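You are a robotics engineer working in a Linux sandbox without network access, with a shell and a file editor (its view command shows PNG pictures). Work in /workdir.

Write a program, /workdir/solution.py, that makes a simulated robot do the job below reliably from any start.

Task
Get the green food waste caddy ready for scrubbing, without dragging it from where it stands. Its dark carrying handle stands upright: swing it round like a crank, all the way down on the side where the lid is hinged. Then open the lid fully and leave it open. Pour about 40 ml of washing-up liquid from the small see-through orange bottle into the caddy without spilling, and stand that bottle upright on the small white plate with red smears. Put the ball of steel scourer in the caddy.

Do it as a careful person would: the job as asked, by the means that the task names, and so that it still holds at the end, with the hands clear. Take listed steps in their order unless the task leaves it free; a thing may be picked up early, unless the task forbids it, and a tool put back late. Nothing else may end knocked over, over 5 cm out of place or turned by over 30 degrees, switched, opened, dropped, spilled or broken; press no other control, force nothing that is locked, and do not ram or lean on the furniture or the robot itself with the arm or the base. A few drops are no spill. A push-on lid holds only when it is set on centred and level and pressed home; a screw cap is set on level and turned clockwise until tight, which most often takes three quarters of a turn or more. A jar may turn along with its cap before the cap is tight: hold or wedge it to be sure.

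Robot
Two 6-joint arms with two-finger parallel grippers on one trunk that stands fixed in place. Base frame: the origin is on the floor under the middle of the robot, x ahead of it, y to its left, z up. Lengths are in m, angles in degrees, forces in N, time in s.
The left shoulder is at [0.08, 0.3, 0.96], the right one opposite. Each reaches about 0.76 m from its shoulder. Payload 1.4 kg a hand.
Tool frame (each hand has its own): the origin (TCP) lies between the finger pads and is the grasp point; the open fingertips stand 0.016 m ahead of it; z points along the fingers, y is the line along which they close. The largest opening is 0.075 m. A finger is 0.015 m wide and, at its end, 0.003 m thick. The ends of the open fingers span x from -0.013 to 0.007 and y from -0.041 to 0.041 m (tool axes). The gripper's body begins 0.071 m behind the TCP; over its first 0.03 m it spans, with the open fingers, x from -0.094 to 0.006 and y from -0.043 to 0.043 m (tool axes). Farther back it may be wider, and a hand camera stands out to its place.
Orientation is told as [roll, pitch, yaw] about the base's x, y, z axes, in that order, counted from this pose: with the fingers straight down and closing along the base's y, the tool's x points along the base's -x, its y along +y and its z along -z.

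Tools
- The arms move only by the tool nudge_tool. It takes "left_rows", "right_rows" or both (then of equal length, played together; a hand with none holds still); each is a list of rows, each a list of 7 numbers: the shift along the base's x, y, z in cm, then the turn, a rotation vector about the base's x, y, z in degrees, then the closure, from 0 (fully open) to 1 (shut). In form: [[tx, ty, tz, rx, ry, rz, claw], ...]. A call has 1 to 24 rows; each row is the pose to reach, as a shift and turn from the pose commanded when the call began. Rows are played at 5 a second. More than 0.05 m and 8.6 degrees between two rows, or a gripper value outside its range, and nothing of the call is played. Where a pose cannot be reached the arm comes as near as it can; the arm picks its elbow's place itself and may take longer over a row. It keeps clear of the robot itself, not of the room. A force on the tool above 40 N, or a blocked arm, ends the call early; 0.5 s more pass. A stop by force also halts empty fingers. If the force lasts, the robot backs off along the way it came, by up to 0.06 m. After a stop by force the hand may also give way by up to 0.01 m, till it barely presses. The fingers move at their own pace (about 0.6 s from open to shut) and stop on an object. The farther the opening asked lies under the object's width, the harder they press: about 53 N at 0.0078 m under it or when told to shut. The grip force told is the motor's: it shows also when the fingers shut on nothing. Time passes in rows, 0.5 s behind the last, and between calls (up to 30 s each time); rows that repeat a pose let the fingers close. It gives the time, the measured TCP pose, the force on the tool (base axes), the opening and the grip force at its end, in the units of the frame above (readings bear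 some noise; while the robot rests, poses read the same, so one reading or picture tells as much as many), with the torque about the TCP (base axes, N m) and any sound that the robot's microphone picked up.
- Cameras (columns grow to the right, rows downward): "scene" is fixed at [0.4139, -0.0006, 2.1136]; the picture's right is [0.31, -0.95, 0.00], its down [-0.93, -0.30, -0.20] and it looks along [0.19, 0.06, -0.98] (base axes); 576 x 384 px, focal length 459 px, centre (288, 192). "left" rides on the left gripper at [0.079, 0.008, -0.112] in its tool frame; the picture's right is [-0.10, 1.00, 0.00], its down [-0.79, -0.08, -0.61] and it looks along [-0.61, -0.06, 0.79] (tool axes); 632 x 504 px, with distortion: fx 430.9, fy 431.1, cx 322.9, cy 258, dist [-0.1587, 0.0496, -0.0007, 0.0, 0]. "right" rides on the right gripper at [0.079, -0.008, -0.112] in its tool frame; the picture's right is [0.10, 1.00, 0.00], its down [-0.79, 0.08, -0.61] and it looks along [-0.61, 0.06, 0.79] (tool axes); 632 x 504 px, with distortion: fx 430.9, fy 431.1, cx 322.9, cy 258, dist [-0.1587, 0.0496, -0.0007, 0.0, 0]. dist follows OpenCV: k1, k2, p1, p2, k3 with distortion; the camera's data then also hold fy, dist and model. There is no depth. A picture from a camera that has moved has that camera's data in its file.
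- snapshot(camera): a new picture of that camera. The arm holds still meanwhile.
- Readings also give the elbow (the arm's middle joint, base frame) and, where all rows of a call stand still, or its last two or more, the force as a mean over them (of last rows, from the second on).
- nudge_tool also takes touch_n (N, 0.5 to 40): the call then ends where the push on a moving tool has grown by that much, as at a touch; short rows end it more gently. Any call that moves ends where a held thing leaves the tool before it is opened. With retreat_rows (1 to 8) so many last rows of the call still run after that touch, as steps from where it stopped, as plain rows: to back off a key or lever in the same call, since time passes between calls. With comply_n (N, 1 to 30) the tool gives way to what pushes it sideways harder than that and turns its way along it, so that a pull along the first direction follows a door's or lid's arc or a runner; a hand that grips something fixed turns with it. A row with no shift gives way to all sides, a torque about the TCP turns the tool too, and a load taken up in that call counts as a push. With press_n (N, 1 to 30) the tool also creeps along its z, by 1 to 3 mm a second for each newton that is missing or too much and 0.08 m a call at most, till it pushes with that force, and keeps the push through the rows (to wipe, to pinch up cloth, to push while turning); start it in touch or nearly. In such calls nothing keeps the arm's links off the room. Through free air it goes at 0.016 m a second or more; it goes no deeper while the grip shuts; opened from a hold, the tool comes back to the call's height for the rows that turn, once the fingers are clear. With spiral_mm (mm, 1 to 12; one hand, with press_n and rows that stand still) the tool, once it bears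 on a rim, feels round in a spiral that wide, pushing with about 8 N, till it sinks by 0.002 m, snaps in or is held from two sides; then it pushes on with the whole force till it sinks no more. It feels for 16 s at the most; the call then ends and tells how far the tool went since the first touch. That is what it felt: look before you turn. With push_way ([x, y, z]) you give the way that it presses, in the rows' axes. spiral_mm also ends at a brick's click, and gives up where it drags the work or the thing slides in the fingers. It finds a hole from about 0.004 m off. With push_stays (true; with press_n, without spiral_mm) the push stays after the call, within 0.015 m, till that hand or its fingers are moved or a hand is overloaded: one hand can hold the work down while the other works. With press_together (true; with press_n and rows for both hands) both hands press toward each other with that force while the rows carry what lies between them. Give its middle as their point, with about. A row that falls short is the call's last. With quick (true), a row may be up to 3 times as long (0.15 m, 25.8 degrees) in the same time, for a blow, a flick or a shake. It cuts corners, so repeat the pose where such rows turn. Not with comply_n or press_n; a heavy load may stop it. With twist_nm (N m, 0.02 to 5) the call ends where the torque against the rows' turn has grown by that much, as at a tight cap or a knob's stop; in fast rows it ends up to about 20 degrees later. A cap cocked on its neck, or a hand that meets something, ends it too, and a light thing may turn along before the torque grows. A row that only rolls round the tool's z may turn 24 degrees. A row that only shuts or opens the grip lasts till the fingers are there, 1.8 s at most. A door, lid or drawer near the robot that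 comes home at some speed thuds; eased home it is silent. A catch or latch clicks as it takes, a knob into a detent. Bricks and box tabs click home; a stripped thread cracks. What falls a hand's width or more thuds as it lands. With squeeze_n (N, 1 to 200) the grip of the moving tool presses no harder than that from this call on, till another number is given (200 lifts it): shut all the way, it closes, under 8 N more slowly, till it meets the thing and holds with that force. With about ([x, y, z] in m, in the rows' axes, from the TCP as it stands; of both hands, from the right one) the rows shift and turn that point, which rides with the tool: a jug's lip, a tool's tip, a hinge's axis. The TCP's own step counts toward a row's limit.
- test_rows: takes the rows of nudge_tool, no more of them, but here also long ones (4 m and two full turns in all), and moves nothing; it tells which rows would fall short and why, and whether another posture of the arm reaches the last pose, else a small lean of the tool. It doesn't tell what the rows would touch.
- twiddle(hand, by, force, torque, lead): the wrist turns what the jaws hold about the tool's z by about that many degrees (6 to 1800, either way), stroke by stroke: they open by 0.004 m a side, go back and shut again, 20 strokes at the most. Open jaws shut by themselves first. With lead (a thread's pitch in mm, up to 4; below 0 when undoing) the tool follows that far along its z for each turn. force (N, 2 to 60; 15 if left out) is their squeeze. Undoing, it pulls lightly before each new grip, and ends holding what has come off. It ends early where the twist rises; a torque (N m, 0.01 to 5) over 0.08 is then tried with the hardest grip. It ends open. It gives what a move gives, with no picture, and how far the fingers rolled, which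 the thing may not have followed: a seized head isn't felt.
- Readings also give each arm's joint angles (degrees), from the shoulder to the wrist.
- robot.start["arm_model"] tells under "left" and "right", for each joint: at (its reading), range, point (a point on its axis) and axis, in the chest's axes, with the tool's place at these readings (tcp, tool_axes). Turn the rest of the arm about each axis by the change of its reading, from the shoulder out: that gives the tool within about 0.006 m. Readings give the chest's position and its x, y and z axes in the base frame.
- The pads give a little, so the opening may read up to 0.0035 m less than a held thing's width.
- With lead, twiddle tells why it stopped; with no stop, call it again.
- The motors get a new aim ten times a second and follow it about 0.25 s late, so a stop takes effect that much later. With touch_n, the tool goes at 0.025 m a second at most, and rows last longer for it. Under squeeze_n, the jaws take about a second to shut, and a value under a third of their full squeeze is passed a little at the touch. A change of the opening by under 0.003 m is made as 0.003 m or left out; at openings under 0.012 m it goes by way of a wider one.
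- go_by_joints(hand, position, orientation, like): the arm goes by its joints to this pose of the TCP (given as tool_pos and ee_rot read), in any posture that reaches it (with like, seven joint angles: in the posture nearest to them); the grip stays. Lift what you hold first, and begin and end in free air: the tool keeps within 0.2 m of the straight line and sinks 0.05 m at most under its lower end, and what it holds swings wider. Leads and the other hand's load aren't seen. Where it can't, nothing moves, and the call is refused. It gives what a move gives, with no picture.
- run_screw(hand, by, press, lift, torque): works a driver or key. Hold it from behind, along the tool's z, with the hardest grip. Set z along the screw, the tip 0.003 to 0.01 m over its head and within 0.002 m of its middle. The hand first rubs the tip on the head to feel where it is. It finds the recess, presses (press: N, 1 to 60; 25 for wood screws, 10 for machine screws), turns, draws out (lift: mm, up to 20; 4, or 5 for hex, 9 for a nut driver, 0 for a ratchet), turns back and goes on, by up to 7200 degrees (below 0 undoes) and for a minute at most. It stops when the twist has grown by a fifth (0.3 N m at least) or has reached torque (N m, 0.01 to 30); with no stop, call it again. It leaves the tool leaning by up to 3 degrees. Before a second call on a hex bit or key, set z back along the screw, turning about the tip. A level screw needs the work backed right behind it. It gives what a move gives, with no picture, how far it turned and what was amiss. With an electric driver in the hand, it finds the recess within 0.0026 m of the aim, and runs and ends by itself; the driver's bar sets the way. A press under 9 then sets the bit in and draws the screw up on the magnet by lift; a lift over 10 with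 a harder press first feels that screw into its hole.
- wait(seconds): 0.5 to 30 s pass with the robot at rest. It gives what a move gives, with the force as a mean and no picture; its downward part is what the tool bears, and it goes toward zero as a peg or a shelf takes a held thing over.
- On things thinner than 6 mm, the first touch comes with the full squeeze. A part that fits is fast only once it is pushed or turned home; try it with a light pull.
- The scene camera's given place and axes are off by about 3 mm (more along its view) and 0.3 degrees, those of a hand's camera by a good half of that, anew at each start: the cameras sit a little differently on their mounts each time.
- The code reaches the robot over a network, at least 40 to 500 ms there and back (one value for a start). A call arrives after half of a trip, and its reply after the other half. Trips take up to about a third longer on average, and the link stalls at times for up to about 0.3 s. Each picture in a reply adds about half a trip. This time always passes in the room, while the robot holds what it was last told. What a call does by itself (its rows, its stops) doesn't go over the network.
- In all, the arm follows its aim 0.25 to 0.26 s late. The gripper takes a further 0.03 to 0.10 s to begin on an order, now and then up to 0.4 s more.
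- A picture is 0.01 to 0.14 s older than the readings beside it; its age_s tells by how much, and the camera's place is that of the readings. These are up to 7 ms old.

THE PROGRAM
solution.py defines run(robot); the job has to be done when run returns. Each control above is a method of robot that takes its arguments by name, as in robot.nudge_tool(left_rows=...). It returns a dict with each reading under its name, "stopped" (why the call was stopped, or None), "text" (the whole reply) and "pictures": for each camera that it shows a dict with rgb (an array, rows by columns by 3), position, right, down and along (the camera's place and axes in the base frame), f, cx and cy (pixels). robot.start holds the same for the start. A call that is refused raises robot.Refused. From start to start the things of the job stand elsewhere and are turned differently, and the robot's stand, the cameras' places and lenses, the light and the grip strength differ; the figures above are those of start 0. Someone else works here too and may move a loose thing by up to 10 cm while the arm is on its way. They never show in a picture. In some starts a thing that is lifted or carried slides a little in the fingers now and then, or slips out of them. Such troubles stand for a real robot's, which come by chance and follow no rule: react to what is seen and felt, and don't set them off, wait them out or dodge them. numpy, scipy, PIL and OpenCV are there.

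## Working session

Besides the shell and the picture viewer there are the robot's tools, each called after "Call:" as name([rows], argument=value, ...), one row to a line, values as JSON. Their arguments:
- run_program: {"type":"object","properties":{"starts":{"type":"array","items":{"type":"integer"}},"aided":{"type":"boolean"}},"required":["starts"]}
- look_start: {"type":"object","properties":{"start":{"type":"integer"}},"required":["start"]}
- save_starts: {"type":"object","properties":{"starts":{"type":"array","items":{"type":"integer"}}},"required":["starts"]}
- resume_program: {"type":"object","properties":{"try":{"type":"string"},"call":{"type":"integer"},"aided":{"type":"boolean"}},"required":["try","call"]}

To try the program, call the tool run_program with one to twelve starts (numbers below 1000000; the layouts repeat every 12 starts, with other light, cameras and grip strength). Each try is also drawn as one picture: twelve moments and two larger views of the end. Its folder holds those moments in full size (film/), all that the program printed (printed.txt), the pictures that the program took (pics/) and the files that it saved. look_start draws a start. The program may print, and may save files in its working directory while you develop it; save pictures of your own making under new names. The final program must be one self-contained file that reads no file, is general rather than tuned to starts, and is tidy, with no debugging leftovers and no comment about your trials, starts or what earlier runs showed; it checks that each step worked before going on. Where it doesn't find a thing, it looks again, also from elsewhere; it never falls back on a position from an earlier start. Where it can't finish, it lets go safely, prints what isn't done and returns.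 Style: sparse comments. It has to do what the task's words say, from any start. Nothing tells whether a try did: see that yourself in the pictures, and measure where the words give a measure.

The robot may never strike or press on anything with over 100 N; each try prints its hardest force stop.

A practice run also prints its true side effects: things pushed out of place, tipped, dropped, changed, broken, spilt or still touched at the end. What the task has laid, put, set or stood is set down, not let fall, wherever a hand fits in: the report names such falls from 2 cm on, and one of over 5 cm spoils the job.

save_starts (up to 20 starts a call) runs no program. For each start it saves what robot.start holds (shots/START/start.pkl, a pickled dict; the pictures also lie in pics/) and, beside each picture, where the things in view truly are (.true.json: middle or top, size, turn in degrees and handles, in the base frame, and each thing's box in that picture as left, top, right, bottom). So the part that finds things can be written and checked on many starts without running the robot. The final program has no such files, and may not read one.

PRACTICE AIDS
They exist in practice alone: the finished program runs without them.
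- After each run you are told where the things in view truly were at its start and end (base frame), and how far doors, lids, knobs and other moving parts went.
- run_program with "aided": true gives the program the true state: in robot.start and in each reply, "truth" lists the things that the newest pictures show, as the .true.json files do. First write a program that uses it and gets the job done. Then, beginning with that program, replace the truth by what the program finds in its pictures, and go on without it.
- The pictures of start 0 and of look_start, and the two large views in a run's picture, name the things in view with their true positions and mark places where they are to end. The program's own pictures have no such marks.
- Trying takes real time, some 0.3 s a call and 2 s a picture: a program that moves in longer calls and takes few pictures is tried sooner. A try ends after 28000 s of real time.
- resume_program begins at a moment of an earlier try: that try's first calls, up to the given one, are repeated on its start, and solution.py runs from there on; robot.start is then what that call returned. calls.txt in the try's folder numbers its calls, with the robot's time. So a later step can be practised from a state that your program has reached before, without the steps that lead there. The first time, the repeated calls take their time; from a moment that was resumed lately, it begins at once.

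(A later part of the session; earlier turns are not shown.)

View /workdir/m.png

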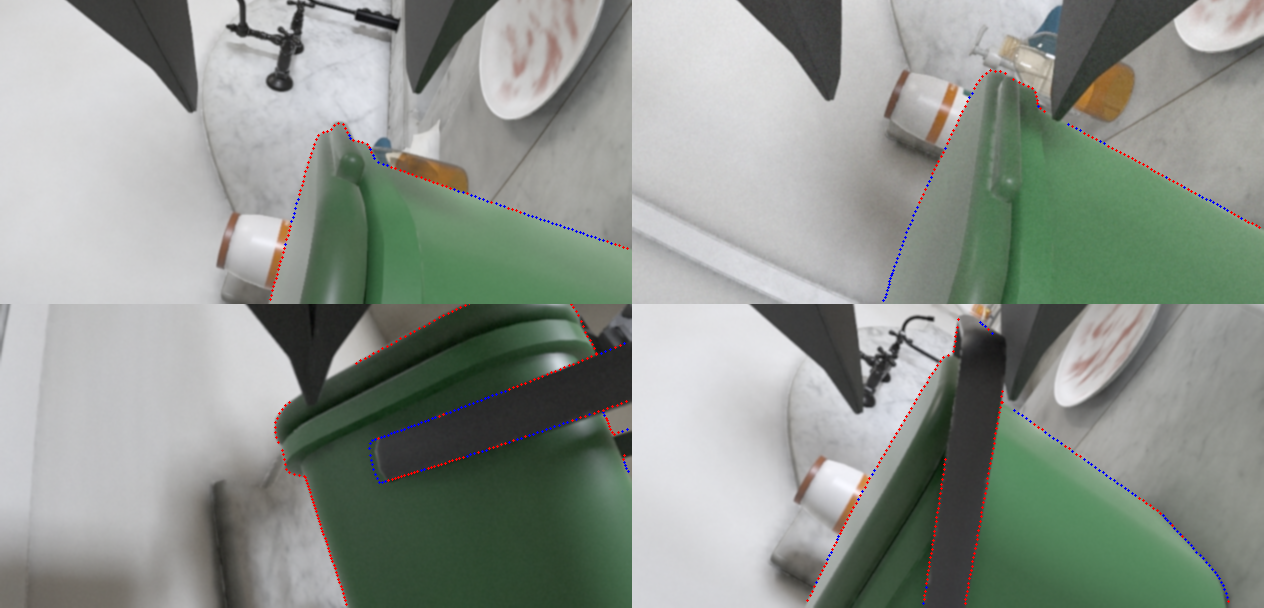

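```bash
cd /workdir && wc -l src/*.py && cat src/a_kin.py src/b_vis.py
```

```text
  103 src/a_kin.py
  435 src/b_vis.py
  151 src/c_world.py
  286 src/d_ways.py
  201 src/e_rig.py
  158 src/f_eye.py
  349 src/g_job.py
 1683 total
"""Handle down, lid open, 40 ml of washing-up liquid into the caddy, bottle on the plate, scourer in the caddy."""
import cv2
import numpy as np
from scipy.linalg import block_diag
from scipy.spatial import ConvexHull
from scipy.spatial.transform import Rotation as Rot

SIDE = {"left": 1.0, "right": -1.0}
OTHER = {"left": "right", "right": "left"}
UP = np.array([0.0, 0.0, 1.0])
TOP = 0.9
OPEN = 0.075


class Failed(Exception):
    pass


# ---------------------------------------------------------------- kinematics

Q_LO = np.array([-148.0, -88, 16, -88, 8, -118])
Q_HI = np.array([173.0, 118, 175, 88, 172, 118])
UPPER, FORE, FORE_BEND = 0.264, np.hypot(0.245, 0.06), np.arctan2(0.06, 0.245)
LEVEL = np.array([[0.0, 0, 1], [0, 1, 0], [-1, 0, 0]])


def unit(v):
    v = np.asarray(v, float)
    return v / (np.linalg.norm(v, axis=-1, keepdims=True) + 1e-12)


def vec(*parts):
    return np.stack(np.broadcast_arrays(*parts), -1).astype(float)


def apply(R, v):
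    return (R @ np.asarray(v, float)[..., None])[..., 0]


def flip(R):
    return np.swapaxes(R, -1, -2)


def spin(w):
    w = np.array(w, float)
    return Rot.from_rotvec(w.reshape(-1, 3), degrees=True).as_matrix().reshape(w.shape + (3,))


def rotvec(R):
    return Rot.from_matrix(R).as_rotvec(degrees=True)


def heading(yaw):
    return vec(np.cos(np.radians(yaw)), np.sin(np.radians(yaw)), 0)


def angle(a, b):
    return np.degrees(np.arccos(np.clip((unit(a) * unit(b)).sum(-1), -1, 1)))


def aim(angles):
    """Tool axes from (yaw, dip, roll) of the fingers; at roll 0 the camera hangs below them."""
    a = np.array(angles, float)
    return (Rot.from_euler("ZYX", a.reshape(-1, 3), degrees=True).as_matrix() @ LEVEL).reshape(a.shape + (3,))


def angles_of(R):
    return Rot.from_matrix(R @ LEVEL.T).as_euler("ZYX", degrees=True)


def reach(hand, p, R):
    """Degrees left to the nearest joint limit (below 0: out of reach), and the places of elbow, wrist, hand joint and its motor."""
    s, base, z = -SIDE[hand], np.array([0.06, 0.3 * SIDE[hand], 0.96]), R[..., 2]
    joint = p - 0.1663 * z - 0.044 * R[..., 0]
    w = joint - base
    a1 = np.arctan2(w[..., 1], w[..., 0])
    c, n = np.cos(a1), np.sin(a1)
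    a5 = np.arcsin(np.clip(n * z[..., 0] - c * z[..., 1], -1, 1))
    phi = np.arctan2(-z[..., 2], c * z[..., 0] + n * z[..., 1])
    u = np.hypot(w[..., 0], w[..., 1]) - 0.02 - 0.074 * np.cos(phi)
    v = w[..., 2] + 0.074 * np.sin(phi)
    bend = np.arccos(np.clip((u * u + v * v - UPPER ** 2 - FORE ** 2) / (2 * UPPER * FORE), -1, 1))
    a2 = np.arctan2(u, v) - np.arctan2(FORE * np.sin(bend), UPPER + FORE * np.cos(bend))
    a3 = bend + FORE_BEND
    a4 = (phi - a2 - a3 + 1.5 * np.pi) % (2 * np.pi) - np.pi
    k = vec(c * np.sin(phi), n * np.sin(phi), np.cos(phi))
    a6 = np.arctan2((k * R[..., 1]).sum(-1), -(k * R[..., 0]).sum(-1))
    q = np.degrees(vec(s * a1, a2, a3, a4, np.pi / 2 + s * a5, s * a6))
    room = np.minimum(np.minimum(q - Q_LO, Q_HI - q).min(-1), (UPPER + FORE - 0.001 - np.hypot(u, v)) / 0.0015)
    out = 0.02 + UPPER * np.sin(a2)
    elbow = base + vec(c * out, n * out, UPPER * np.cos(a2))
    return room, elbow, base + vec(c * (u + 0.02), n * (u + 0.02), v), joint, joint + 0.05 * k


def levers(hand, p, R):
    """The shift (m) and turn (degrees) of the tool for one degree at each joint, and for a shift of the whole arm."""
    _, elbow, wrist, joint, motor = reach(hand, p, R)
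    base = np.array([0.06, 0.3 * SIDE[hand], 0.96])
    out = unit((joint - base) * [1, 1, 0])
    across = np.cross(UP, out)
    axes = np.array([UP, across, across, across, unit(motor - joint), R[:, 2]])
    points = np.array([base, base + 0.02 * out, elbow, wrist, joint, joint])
    return np.c_[np.c_[np.radians(np.cross(axes, p - points)), axes].T, np.eye(6)[:, :3]]


# ---------------------------------------------------------------- pictures and edges

PALE = float(__import__("os").environ.get("PALE", 0.06))
GREEN, DARK, CLEAR, LIQUID, SURFACE, FLOOR, COLLAR = range(7)
COARSE, FINE, DISTANT = (24, 24, 16, 16, 10, 6, 6, 4, 3, 2, 1.5), (10, 6, 4, 3, 2, 1.5), (4, 3, 2, 1.5, 1, 1)


class View:
    """A white-balanced picture with its camera; `covers` are convex things right before the lens, `solids` farther ones."""

    def __init__(self, pic):
        img = cv2.GaussianBlur(np.asarray(pic["rgb"], np.float32), (0, 0), 0.8)
        px = img[::4, ::4].reshape(-1, 3)
        grey = px[(np.ptp(px, axis=1) < 0.25 * px.max(1)) & (px.max(1) > 40) & (px.max(1) < 245)]
        self.img = img / np.median(grey / grey.mean(1, keepdims=True), axis=0) if len(grey) > 200 else img
        u, _, v = np.linalg.svd(np.array([pic["right"], pic["down"], pic["along"]], float).T)
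        self.at, self.R, self.f = np.array(pic["position"], float), u @ v, float(pic["f"])
        self.K = np.array([[self.f, 0, pic["cx"] - 0.5], [0, pic.get("fy", self.f), pic["cy"] - 0.5], [0, 0, 1.0]])
        self.dist = np.array(pic.get("dist", np.zeros(5)), float)
        self.size = np.array(img.shape[1::-1])
        self.covers, self.solids, self.step = [], [], 2.0

    def flat(self, P):
        c = (P - self.at) @ self.R
        return self.f * c[..., :2] / np.maximum(c[..., 2:], 0.01)

    def pixels(self, P):
        n = self.flat(P) / self.f
        r2 = np.minimum((n * n).sum(-1, keepdims=True), 1.5)
        k1, k2, p1, p2, k3 = self.dist
        m = n * (1 + r2 * (k1 + r2 * (k2 + r2 * k3))) + 2 * n * (n @ [p2, p1])[..., None] + r2 * [p2, p1]
        return m * self.K[[0, 1], [0, 1]] + self.K[:2, 2]

    def shows(self, P):
        px, flat = self.pixels(P), self.flat(P)
        free = (px > 3).all(-1) & (px < self.size - 4).all(-1) & ((P - self.at) @ self.R[:, 2] > 0.03)
        for cover in self.covers:
            free &= outside(flat, self.flat(cover)) > 4
        for solid in self.solids:
            free &= in_front(P, self.at, solid)
        return free

    def sample(self, px, img):
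        flat = np.resize(np.asarray(px, np.float32), (px.size // 2048 + 1, 1024, 2))
        values = cv2.remap(img, flat, None, cv2.INTER_LINEAR, borderMode=cv2.BORDER_REPLICATE)
        return values.reshape((-1,) + img.shape[2:])[:px.size // 2].reshape(px.shape[:-1] + img.shape[2:])


def greenness(col):
    return (col[..., 1] - 0.5 * (col[..., 0] + col[..., 2])) / (col[..., 1] + 15)


def tint(col):
    return np.log((col[..., 0] + 8) / (col[..., 2] + 8))


def hull(points):
    return cv2.convexHull(points.astype(np.float32), returnPoints=False)[:, 0]


def outside(points, shape):
    """How far 2D points lie outside the convex hull of `shape`."""
    h = shape[hull(shape)]
    n = unit((np.roll(h, -1, 0) - h)[:, ::-1] * [1, -1])
    return (points @ n.T - (h * n).sum(1)).max(-1)


def in_front(P, eye, solid):
    """Whether the lines of sight to points miss a convex solid."""
    faces = ConvexHull(solid).equations
    a, b = faces[:, :3] @ eye + faces[:, 3], P @ faces[:, :3].T + faces[:, 3]
    t = a / np.where(np.abs(a - b) > 1e-9, a - b, 1e-9)
    return np.where(a > b, t, 0).max(1) > np.minimum(np.where(a < b, t, 1).min(1), 1)


def outline(view, parts):
    """Points on the visible outlines of convex parts, each as two corners, a fraction between them and a kind of edge."""
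    flats = [view.flat(corners) for _, corners in parts]
    found, first = [], 0
    for (kind, corners), flat in zip(parts, flats):
        h = hull(flat)
        h = np.r_[h, h[0]]
        s = np.r_[0, np.cumsum(np.linalg.norm(np.diff(flat[h], axis=0), axis=1) + 1e-9)]
        at = np.arange(view.step / 2, min(s[-1], 4000), view.step)
        k = np.searchsorted(s, at) - 1
        rows = np.c_[h[k] + first, h[k + 1] + first, (at - s[k]) / np.diff(s)[k], np.full(len(k), kind)]
        P = corners[h[k]] + rows[:, 2:3] * (corners[h[k + 1]] - corners[h[k]])
        keep = view.shows(P)
        if kind >= SURFACE:
            keep &= outside(view.flat(P), flats[int(kind == COLLAR)]) < -6
        for (other, solid), shadow in zip(parts, flats):
            over = keep & (solid is not corners and kind < LIQUID) & (outside(view.flat(P), shadow) < 0.3)
            if over.any() and (kind, other) == (DARK, GREEN):
                over[over] = ~in_front(P[over], view.at, solid)
            keep &= ~over
        found.append(rows[keep])
        first += len(corners)
    i, j, t, kind = np.vstack(found).T
    return i.astype(int), j.astype(int), t[:, None], kind.astype(int)


def find_edges(view, px, n, kind, sigma):
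    """Along each outward normal, the offset of the likeliest edge of its kind, and a weight."""
    ds = max(0.5, sigma / 6)
    s = np.arange(-24, 25) * ds
    line = px[:, None] + s[:, None] * n[:, None]
    col = np.mean([view.sample(line + k * n[:, None, ::-1] * [1, -1], view.img) for k in (-1.2, 0, 1.2)], 0)
    a, b, s = col[:, 3:-7], col[:, 7:-3], s[5:-5]
    inner, outer = (col[:, :-10] + col[:, 1:-9]) / 2, (col[:, 10:] + col[:, 9:-1]) / 2
    gi, go, lighter = greenness(inner), greenness(outer), (b - a).sum(-1) / (b.sum(-1) + 30)
    pale = PALE if view.covers else 0.16
    if sigma > 4:
        rise = np.clip((np.clip(greenness(b), 0, 0.16) - np.clip(greenness(a), 0, 0.16)) / 0.1, -1, 1)
        green = np.minimum((np.clip(greenness(a), 0.1 * pale, pale) - np.clip(greenness(b), 0.1 * pale, pale)) / (0.55 * pale), 1) * (go < 0.7 * pale)
        dark = np.maximum(np.clip(lighter / 0.3, 0, 1) ** 2, rise)
        clear = (np.clip(tint(a), -0.1, 0.2) - np.clip(tint(b), -0.1, 0.2)) / 0.14
        fall = np.clip(tint(a), 0, 1) - np.clip(tint(b), 0, 1)
    else:
        step = np.linalg.norm(col[:, 6:-4] - col[:, 4:-6], axis=-1) / (col[:, 5:-5].sum(-1) / 3 + 40)
        green = step * np.clip((gi - go) / 0.03, 0, 1) * np.clip(gi / 0.04, 0, 1) * np.clip((1 - go / pale) / 0.4, 0, 1) / 0.12
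        dark = step * np.where(go - gi > 0.06, 1 / 0.12, (outer.sum(-1) > inner.sum(-1)) / 0.2)
        clear = step * np.clip((np.maximum.accumulate(tint(inner), 1) - tint(outer)) / 0.06, 0, 1) / 0.06
        fall = 2.5 * (np.exp(-tint(b)) - np.exp(-tint(a)))
    dark *= (np.abs(gi) < 0.12) * (inner.mean(-1) < 130)
    clear *= np.clip((0.17 - tint(outer)) / 0.06, 0, 1) * (tint(inner) < 0.6) * (lighter > 0)
    liquid = fall / 0.5 * (tint(inner) > 0.3)
    surface = np.minimum(lighter / 0.07, 1.2) * (tint(outer) > 0.6) * (lighter < 0.25)
    floor = np.minimum(np.log((b[..., 0] + 8) * (a[..., 1] + 8) / (b[..., 1] + 8) / (a[..., 0] + 8)) / 0.045, 1.2) * (tint(outer) > 0.6)
    collar = np.minimum((tint(a) - tint(b)) / 0.06, 1.2) * (tint(inner) < 0.6)
    strength = np.maximum(np.choose(kind[:, None], [green, dark, clear, liquid, surface, floor, collar]), 0)
    k = (strength * np.exp(-0.5 * (s / (1.5 * sigma)) ** 2))[:, 1:-1].argmax(1) + 1
    peak = strength * (np.abs(s - s[k][:, None]) <= 2.1 * ds)
    peak = np.maximum(peak - 0.5 * peak.max(1, keepdims=True), 0)
    return (peak * s).sum(1) / (peak.sum(1) + 1e-9), np.minimum(strength[np.arange(len(k)), k], 1) ** 2


class Fit:
    """A shape laid onto the edges in a picture.

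    The unknowns are its shift, its turn (degrees) about `pivot` and the shape's `own` numbers; `spread` is how well
    they were known, as deviations or as a covariance.
    """

    def __init__(self, view, shape, pose, spread, sigmas, own=(), pivot=0.0, points=outline, guess=0.0):
        self.start, self.pivot, self.shape = pose, pivot, shape
        x0 = np.r_[np.zeros(6), own]
        x = x0 + guess
        self.doubt = np.diag(np.square(spread) + 1e-14) if np.ndim(spread) == 1 else spread
        prior, free = np.linalg.inv(self.doubt), np.diag(self.doubt) > 1e-12
        self.support, self.evidence, self.hits, self.kind = 0.0, 0.0, np.zeros(0), np.zeros(0)
        for sigma in sigmas:
            i, j, t, kind = points(view, self.parts(x))
            if len(i) < 12:
                break

            def seen(x, ahead=0.0):
                corners = np.vstack([c for _, c in self.parts(x)])
                return view.pixels(corners[i] + (t + ahead) * (corners[j] - corners[i]))

            px = seen(x)
            n = unit((seen(x, 0.01) - px)[:, ::-1] * [1, -1])
            off, weight = find_edges(view, px, n, kind, sigma)
            J = np.stack([((seen(x + 1e-4 * d) - px) * n).sum(1) / 1e-4 if f else 0 * off for d, f in zip(np.eye(len(x)), free)], 1)
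            d = 0 * x
            for width in (1.5, 1.5, 0.5, 0.5, 0.5, 0.5):
                w = weight / (1 + ((off - J @ d) / (sigma * width)) ** 2) ** 2 / (1.5 * sigma) ** 2
                self.doubt = np.linalg.inv(J.T @ (J * w[:, None]) + prior)
                d = self.doubt @ (J.T @ (w * off) - prior @ (x - x0))
            x = x + d
            self.hits, self.kind, self.px = weight * np.exp(-0.5 * ((off - J @ d) / sigma) ** 2), kind, px + n * (J @ d)[:, None]
            self.support, self.evidence = self.hits.mean(), (self.hits - 0.35).sum()
        self.x, self.own, self.surprise = x, x[6:], np.sqrt((x - x0) @ prior @ (x - x0))
        self.p, self.R = self.pose(x)

    def pose(self, x):
        turn = spin(x[3:6])
        return self.pivot + x[:3] + turn @ (self.start[0] - self.pivot), turn @ self.start[1]

    def parts(self, x):
        p, R = self.pose(x)
        return [(kind, p + corners @ R.T) for kind, corners in self.shape(*x[6:])]


def best(fits):
    return max(fits, key=lambda fit: fit.evidence)


# ---------------------------------------------------------------- shapes

HINGE = np.array([0.0, 0.071, 0.159])
PIVOT = np.array([0.0, 0.0, 0.13])
HANDLE_DOWN, LID_OPEN = 94.0, 108.0
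LENS = np.array([0.079, 0.008, -0.112])
BORE, SHOULDER, THROAT, LIP = 0.0323, 0.088, 0.119, 0.139
ROUND = heading(np.arange(0, 360, 9.0))
HEIGHTS = np.arange(0.0015, LIP, 0.00025)
RADII = BORE - (BORE - 0.01) * np.clip((HEIGHTS - SHOULDER) / (THROAT - SHOULDER), 0, 1) ** 1.84


def swing(deg):
    """The turn of the handle or the lid toward the hinge side, in the caddy's axes."""
    return spin(vec(-np.asarray(deg, float), 0, 0))


def ring(a, b, r, z):
    q = [a - r, b - r, z] + r * heading(np.linspace(0, 90, 9))
    return np.vstack([q, q * [-1, 1, 1], q * [-1, -1, 1], q * [1, -1, 1]])


def box(lo, hi):
    return np.stack(np.meshgrid(*zip(lo, hi)), -1).reshape(-1, 3)


BODY = [np.vstack([ring(0.0632, 0.0503, 0.0343, 0), ring(0.0652, 0.0523, 0.0363, 0.003), ring(0.0762, 0.0635, 0.0368, 0.148)]),
        np.vstack([ring(0.0819, 0.0695, 0.0402, z) for z in (0.148, 0.158)])]
LID = [np.vstack([ring(0.0833 - e, 0.0704 - e, 0.0401 - e, z) for e, z in ((0.0017, 0.1595), (0, 0.162), (0, 0.1648), (0.001, 0.1688), (0.0034, 0.1708))]),
       np.vstack([box([-0.0341, -0.077, 0.162], [0.0341, -0.06, 0.165]), box([-0.0321, -0.075, 0.16], [0.0321, -0.06, 0.167])])]
BENDS = [(0.0939, -0.004, 0), (0.0939, 0.0881, 0), (0.0894, 0.0991, 45), (0.0784, 0.1036, 90)]
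SECTIONS = [[[x - 0.0046 * k * np.cos(np.radians(a)), 0.0068 * y, z - 0.0046 * k * np.sin(np.radians(a))]
             for k, y in ((0, 0.5), (0, -0.5), (1, 0.5), (1, -0.5), (0.5, 1), (0.5, -1))]
            for x, z, a in BENDS + [(-x, z, 180 - a) for x, z, a in BENDS[::-1]]]
FINGER_EDGE = np.array([(-43.8, 1.33, -30), (-14.6, -0.13, 5), (-5.15, 0.08, 15.9), (6.5, 0.08, 15.9), (6.5, 1.8, 15.9),
                        (6.5, 7.05, -12.65), (6.5, 15.1, -32)]) / 1000
FINGER = np.array([[7, 0, 16], [-5, 0, 16], [7, 3, 16], [-5, 3, 16], [7, 0, -60], [7, 30, -55], [7, 30, -70], [-70, 0, -55], [-70, 30, -60]]) / 1000


def caddy_shape(handle, lid):
    to_handle, to_lid = swing(handle), swing(lid)
    return ([(GREEN, part) for part in BODY + [HINGE + (part - HINGE) @ to_lid.T for part in LID]]
            + [(DARK, PIVOT + np.vstack(pair) @ to_handle.T) for pair in zip(SECTIONS, SECTIONS[1:])])


def upward(a, b):
    """The true vertical in the bottle's axes, from its slopes (degrees) along their x and y."""
    return unit([np.tan(np.radians(a)), np.tan(np.radians(b)), 1])


def rings(profile):
    return np.vstack([ROUND * r + z * UP for r, z in profile])


SHELL = [rings([(0.0337, 0.006), (0.0336, 0.088), (0.0322, 0.095), (0.0289, 0.102), (0.0238, 0.109), (0.0168, 0.116), (0.012, 0.12)]),
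         rings([(0.0132, 0.119), (0.0123, 0.135), (0.0112, LIP)])]


def bottle_shape(level, a=0.0, b=0.0, shaken=False):
    """The liquid under a surface that cuts the axis at `level`, that surface, and the clear shell."""
    up, radii = upward(a, b), RADII - 0.003 * shaken
    z = np.array([np.interp(level, np.maximum.accumulate(HEIGHTS + radii * slope), HEIGHTS) for slope in ROUND @ up / up[2]])
    walls = [ROUND * np.interp(h, HEIGHTS, radii)[:, None] + vec(0, 0, h) for h in (z, np.minimum(z, 0.102), np.minimum(z, SHOULDER), np.minimum(z, 0.005))]
    foot = rings([(radii[0] - 0.0015, 0.0015 + 0.0015 * shaken)])
    return [(LIQUID, np.vstack(walls + [foot])), (CLEAR, SHELL[0]), (CLEAR, SHELL[1]), (SURFACE, walls[0]),
            (FLOOR, rings([(0.031, 0.0012)])), (COLLAR, rings([(0.0143, 0.1207)]))]


def bottle_seen(view, foot, axes=np.eye(3)):
    """The bottle's shape for a picture: shaken liquid looks red instead of orange, and narrower."""
    P = foot + rings([(0.012, 0.025), (0.012, 0.05)]) @ axes.T
    r, g, _ = np.median(view.sample(view.pixels(P), view.img), 0)
    return lambda *own: bottle_shape(*own, shaken=r > 2.4 * g)


def volume(level, up):
    """Millilitres under that surface."""
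    c = np.clip((level - HEIGHTS) * up[2] / (np.hypot(up[0], up[1]) + 1e-6) / RADII, -1, 1)
    return float((RADII ** 2 * (np.pi - np.arccos(c) + c * np.sqrt(1 - c * c))).sum() * 250)


BRIM = np.array([(volume(LIP - 0.01 * np.tan(np.radians(t)), upward(t, 0)), t) for t in np.arange(89.5, 30, -0.5)]).T


def brim_tilt(ml):
    """The tilt at which so much liquid stands at the lip."""
    return np.interp(ml, *BRIM)


def outflow(ml, course):
    """Millilitres that run out over the lip, as over a weir, in a course of (tilt, seconds)."""
    left = ml
    for tilt, seconds in course:
        for _ in range(20):
            left = left - seconds / 20 * 0.33 * np.maximum(tilt - brim_tilt(left), 0) ** 2
    return ml - left


def hand_view(pic, hand, gap, mount, true_pose):
    """The picture of a hand's camera, with the pose that the tool read when it was taken and the one it is thought to have had."""
    view, s = View(pic), SIDE[hand]
    u, _, v = np.linalg.svd(np.array([[-0.0995 * s, 0.995, 0.0], [-0.7866, -0.0787 * s, -0.6125], [-0.6094, -0.0609 * s, 0.7905]]).T)
    R = view.R @ (u @ v).T
    view.read = view.at - R @ (LENS * [1, s, 1]), R
    p, R = view.tool = true_pose(*view.read)
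    view.at, view.R, view.step = p + R @ (LENS * [1, s, 1] + mount), R @ u @ v, 5.0
    finger = FINGER + [0, gap / 2, 0]
    view.covers = [p + part @ R.T for part in (finger, finger * [1, -1, 1], box([-0.094, -0.07, -0.09], [0.007, 0.07, -0.0625]))]
    return view


def mount_of(view, gap):
    """How far a hand's camera sits off its place, from where it shows the fingers."""
    edge = FINGER_EDGE + [0, gap / 2, 0]
    i, t = np.array([(k, (m + 0.7) / (n + 0.4)) for k, n in enumerate((24, 8, 8, 0, 24, 12)) for m in range(n)]).T
    i = i.astype(int)
    points = np.r_[i, i + 8], np.r_[i + 1, i + 7], np.r_[t, 1 - t][:, None], np.full(2 * len(i), DARK)
    fit = Fit(view, lambda: [(DARK, edge), (DARK, edge * [1, -1, 1])], view.tool, [0.002] * 3 + [0.17] * 3, (16,) + FINE,
              pivot=view.at, points=lambda *_: points)
    return -fit.x[:3] @ view.tool[1] * (fit.support > 0.3)


# ---------------------------------------------------------------- finding things

def spot(view, z, score, near=None, within=0.12):
    """The place on a level of the work area that scores best, and its score."""
    lo, hi = ([0.3, -0.55], [0.95, 0.55]) if near is None else (near[:2] - within, near[:2] + within)
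    for step in (0.006, 0.002):
        P = vec(*np.meshgrid(np.arange(lo[0], hi[0], step), np.arange(lo[1], hi[1], step)), z).reshape(-1, 3)
        P = P[view.shows(P)]
        if not len(P):
            return None, 0.0
        scores = score(P[:, None])
        at = P[np.argmax(scores)]
        lo, hi = at[:2] - 0.024, at[:2] + 0.025
    return np.average(P, 0, np.maximum(scores - scores.max() + 0.12, 0)), scores.max()


def blob(view, feature, z, inner, outer, *where):
    """The best place for a round patch that is all `feature`, with little of it round about."""
    def score(P):
        ahead = unit(P - view.at)
        side = unit(np.cross(view.R[:, 1], ahead))
        circle = ROUND[::2, :1] * side + ROUND[::2, 1:2] * np.cross(ahead, side)
        middle, edge, around = (view.sample(view.pixels(P + r * circle), feature.astype(np.float32)) for r in (inner / 2, inner, outer))
        return (middle.mean(1) + edge.mean(1)) / 2 - 0.5 * edge.std(1) - around.mean(1)

    return spot(view, z, score, *where)


def find_bottle(view, *where):
    r, g, b = np.moveaxis(view.img, 2, 0)
    orange, red = np.log((np.minimum(r, g) + 8) / (b + 8)), 1.6 * (np.log((r + 8) / (np.maximum(g, b) + 8)) - 0.45)
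    at, score = blob(view, np.clip(np.maximum(orange, red), 0, 0.9), TOP + 0.04, 0.026, 0.06, *where)
    if score > 0.28:
        fit = Fit(view, bottle_seen(view, at - 0.04 * UP), (at - 0.04 * UP, np.eye(3)), [0.01, 0.01, 0, 0, 0, 0, 0.015], DISTANT, own=[0.075])
        return fit.p


def held_bottle(view, hold):
    """The fit of the bottle in the hand. It may have slid or pivoted between the fingers, but only clear signs count for that."""
    p, R = view.tool
    pose = p + R @ hold.foot, R @ hold.axes
    shape = bottle_seen(view, *pose)

    def laid(foot, axes, level, slide=0.0, pivot=0.0, known=False):
        turn = spin(pivot * R[:, 1])
        axes = turn @ axes
        ways = np.array([np.cross(R[:, 1], axes[:, 2]), R[:, 1], axes[:, 2]])
        spreads = ([0.0005, 0.001, 0.003], [1, 0.7, 0.1]) if known else ([0.003, 0.001, 0.004], [1, 4, 0.1])
        doubt = block_diag(*(ways.T @ np.diag(np.square(d)) @ ways for d in spreads), np.diag([0.02, 4, 4]) ** 2)
        own = [level + slide, *np.degrees(np.arctan(axes[2, :2] / axes[2, 2]))]
        return Fit(view, shape, (p + turn @ (foot - p) - slide * axes[:, 2], axes), doubt, COARSE, own, p)

    fit = best(laid(*pose, level, known=hold.gauged) for level in (0.025, 0.04, 0.055, 0.07, 0.085))
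    for margin in (8 if hold.gauged else 2, 2, 2):
        moved = best(laid(fit.p, fit.R, fit.own[0], slide, pivot) for slide in (-0.006, 0, 0.007, 0.015) for pivot in (-8, 0, 8))
        if moved.evidence <= fit.evidence + margin:
            break
        fit = moved
    return fit


def find_scourer(view, *where):
    grey = np.log(view.img.mean(2) + 20).astype(np.float32)
    speckle = np.sqrt(np.maximum(cv2.cornerMinEigenVal(grey, 5), 0))
    speckle = cv2.GaussianBlur(np.clip(speckle / 0.13, 0, 1), (0, 0), 0.002 * view.f / (view.at[2] - TOP))
    at, score = blob(view, speckle, TOP + 0.012, 0.017, 0.046, *where)
    if score > (0.42 if view.covers else 0.56):
        return at - 0.012 * UP


def find_plate(view, *where):
    r, g, b = np.moveaxis(view.img, 2, 0)
    light, smear = np.log(b + 20).astype(np.float32), np.clip((r - np.maximum(g, b)) / (r + 20) / 0.1, 0, 1).astype(np.float32)

    def score(P):
        rim, beyond = (view.sample(view.pixels(P + radius * ROUND), light) for radius in (0.093, 0.106))
        inside = view.sample(view.pixels(P + np.linspace(0.015, 0.07, len(ROUND))[::-1, None] * ROUND[np.arange(len(ROUND)) * 11 % len(ROUND)]), smear)
        return (np.clip((rim - beyond) / 0.2, -0.3, 1) * (rim > np.median(light))).mean(1) * np.minimum(0.3 + 7 * inside.mean(1), 1)

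    at, score = spot(view, TOP + 0.02, score, *where)
    if score > 0.35:
        return at - 0.02 * UP


def find_canister(view, *where):
    r, g, b = np.moveaxis(view.img, 2, 0)
    brown = np.clip(np.log((r + 8) / (g + 8)) / 0.4, 0, 1) * (g < 1.55 * b + 4) * (r < 2.2 * g)
    at, score = blob(view, brown, TOP + 0.224, 0.022, 0.045, *where)
    if score > 0.5:
        return at - 0.224 * UP


def green_mask(view, least=0.1):
    r, g, b = np.moveaxis(view.img, 2, 0)
    return ((g - np.maximum(r, b) > least * (g + 20)) & (b - r < 0.3 * g)).astype(np.uint8)


def find_caddy(view, handle, lid):
    """The best fits of the caddy, one for each way that its hinge may face."""
    green = green_mask(view)
    at, score = blob(view, green, TOP + 0.14, 0.05, 0.13)
    if score < 0.3:
        return None
    parts = caddy_shape(handle, lid)
    near = np.linalg.norm(np.argwhere(green)[:, ::-1] - view.pixels(at), axis=1) < 0.2 * view.f / np.linalg.norm(at - view.at)
    middle = np.argwhere(green)[near].mean(0)[::-1]

    def laid(yaw):
        p, R = at - 0.14 * UP, spin(yaw * UP)
        for _ in range(2):
            mask = np.zeros_like(green)
            for kind, corners in parts:
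                px = view.pixels(p + corners @ R.T)
                cv2.fillConvexPoly(mask, np.round(8 * px[hull(px)]).astype(np.int32), int(kind == GREEN), shift=3)
            gain = 2 * int(green[mask > 0].sum()) - int(mask.sum())
            J = (view.pixels(p + 0.1 * UP + 0.01 * np.eye(3)[:2]) - view.pixels(p + 0.1 * UP)).T / 0.01
            p = p + np.r_[np.linalg.solve(J, middle - np.argwhere(mask).mean(0)[::-1]), 0]
        return gain, p, R

    def fit(p, R):
        return Fit(view, lambda: parts, (p, R), [0.01, 0.01, 0, 0, 0, 10], (4,) + DISTANT, pivot=p)

    first = best(fit(p, R) for _, p, R in sorted(map(laid, range(0, 360, 10)), key=lambda guess: -guess[0])[:4])
    return sorted((fit(first.p, first.R @ spin(turn * UP)) for turn in (0, 180)), key=lambda f: -f.evidence)
```

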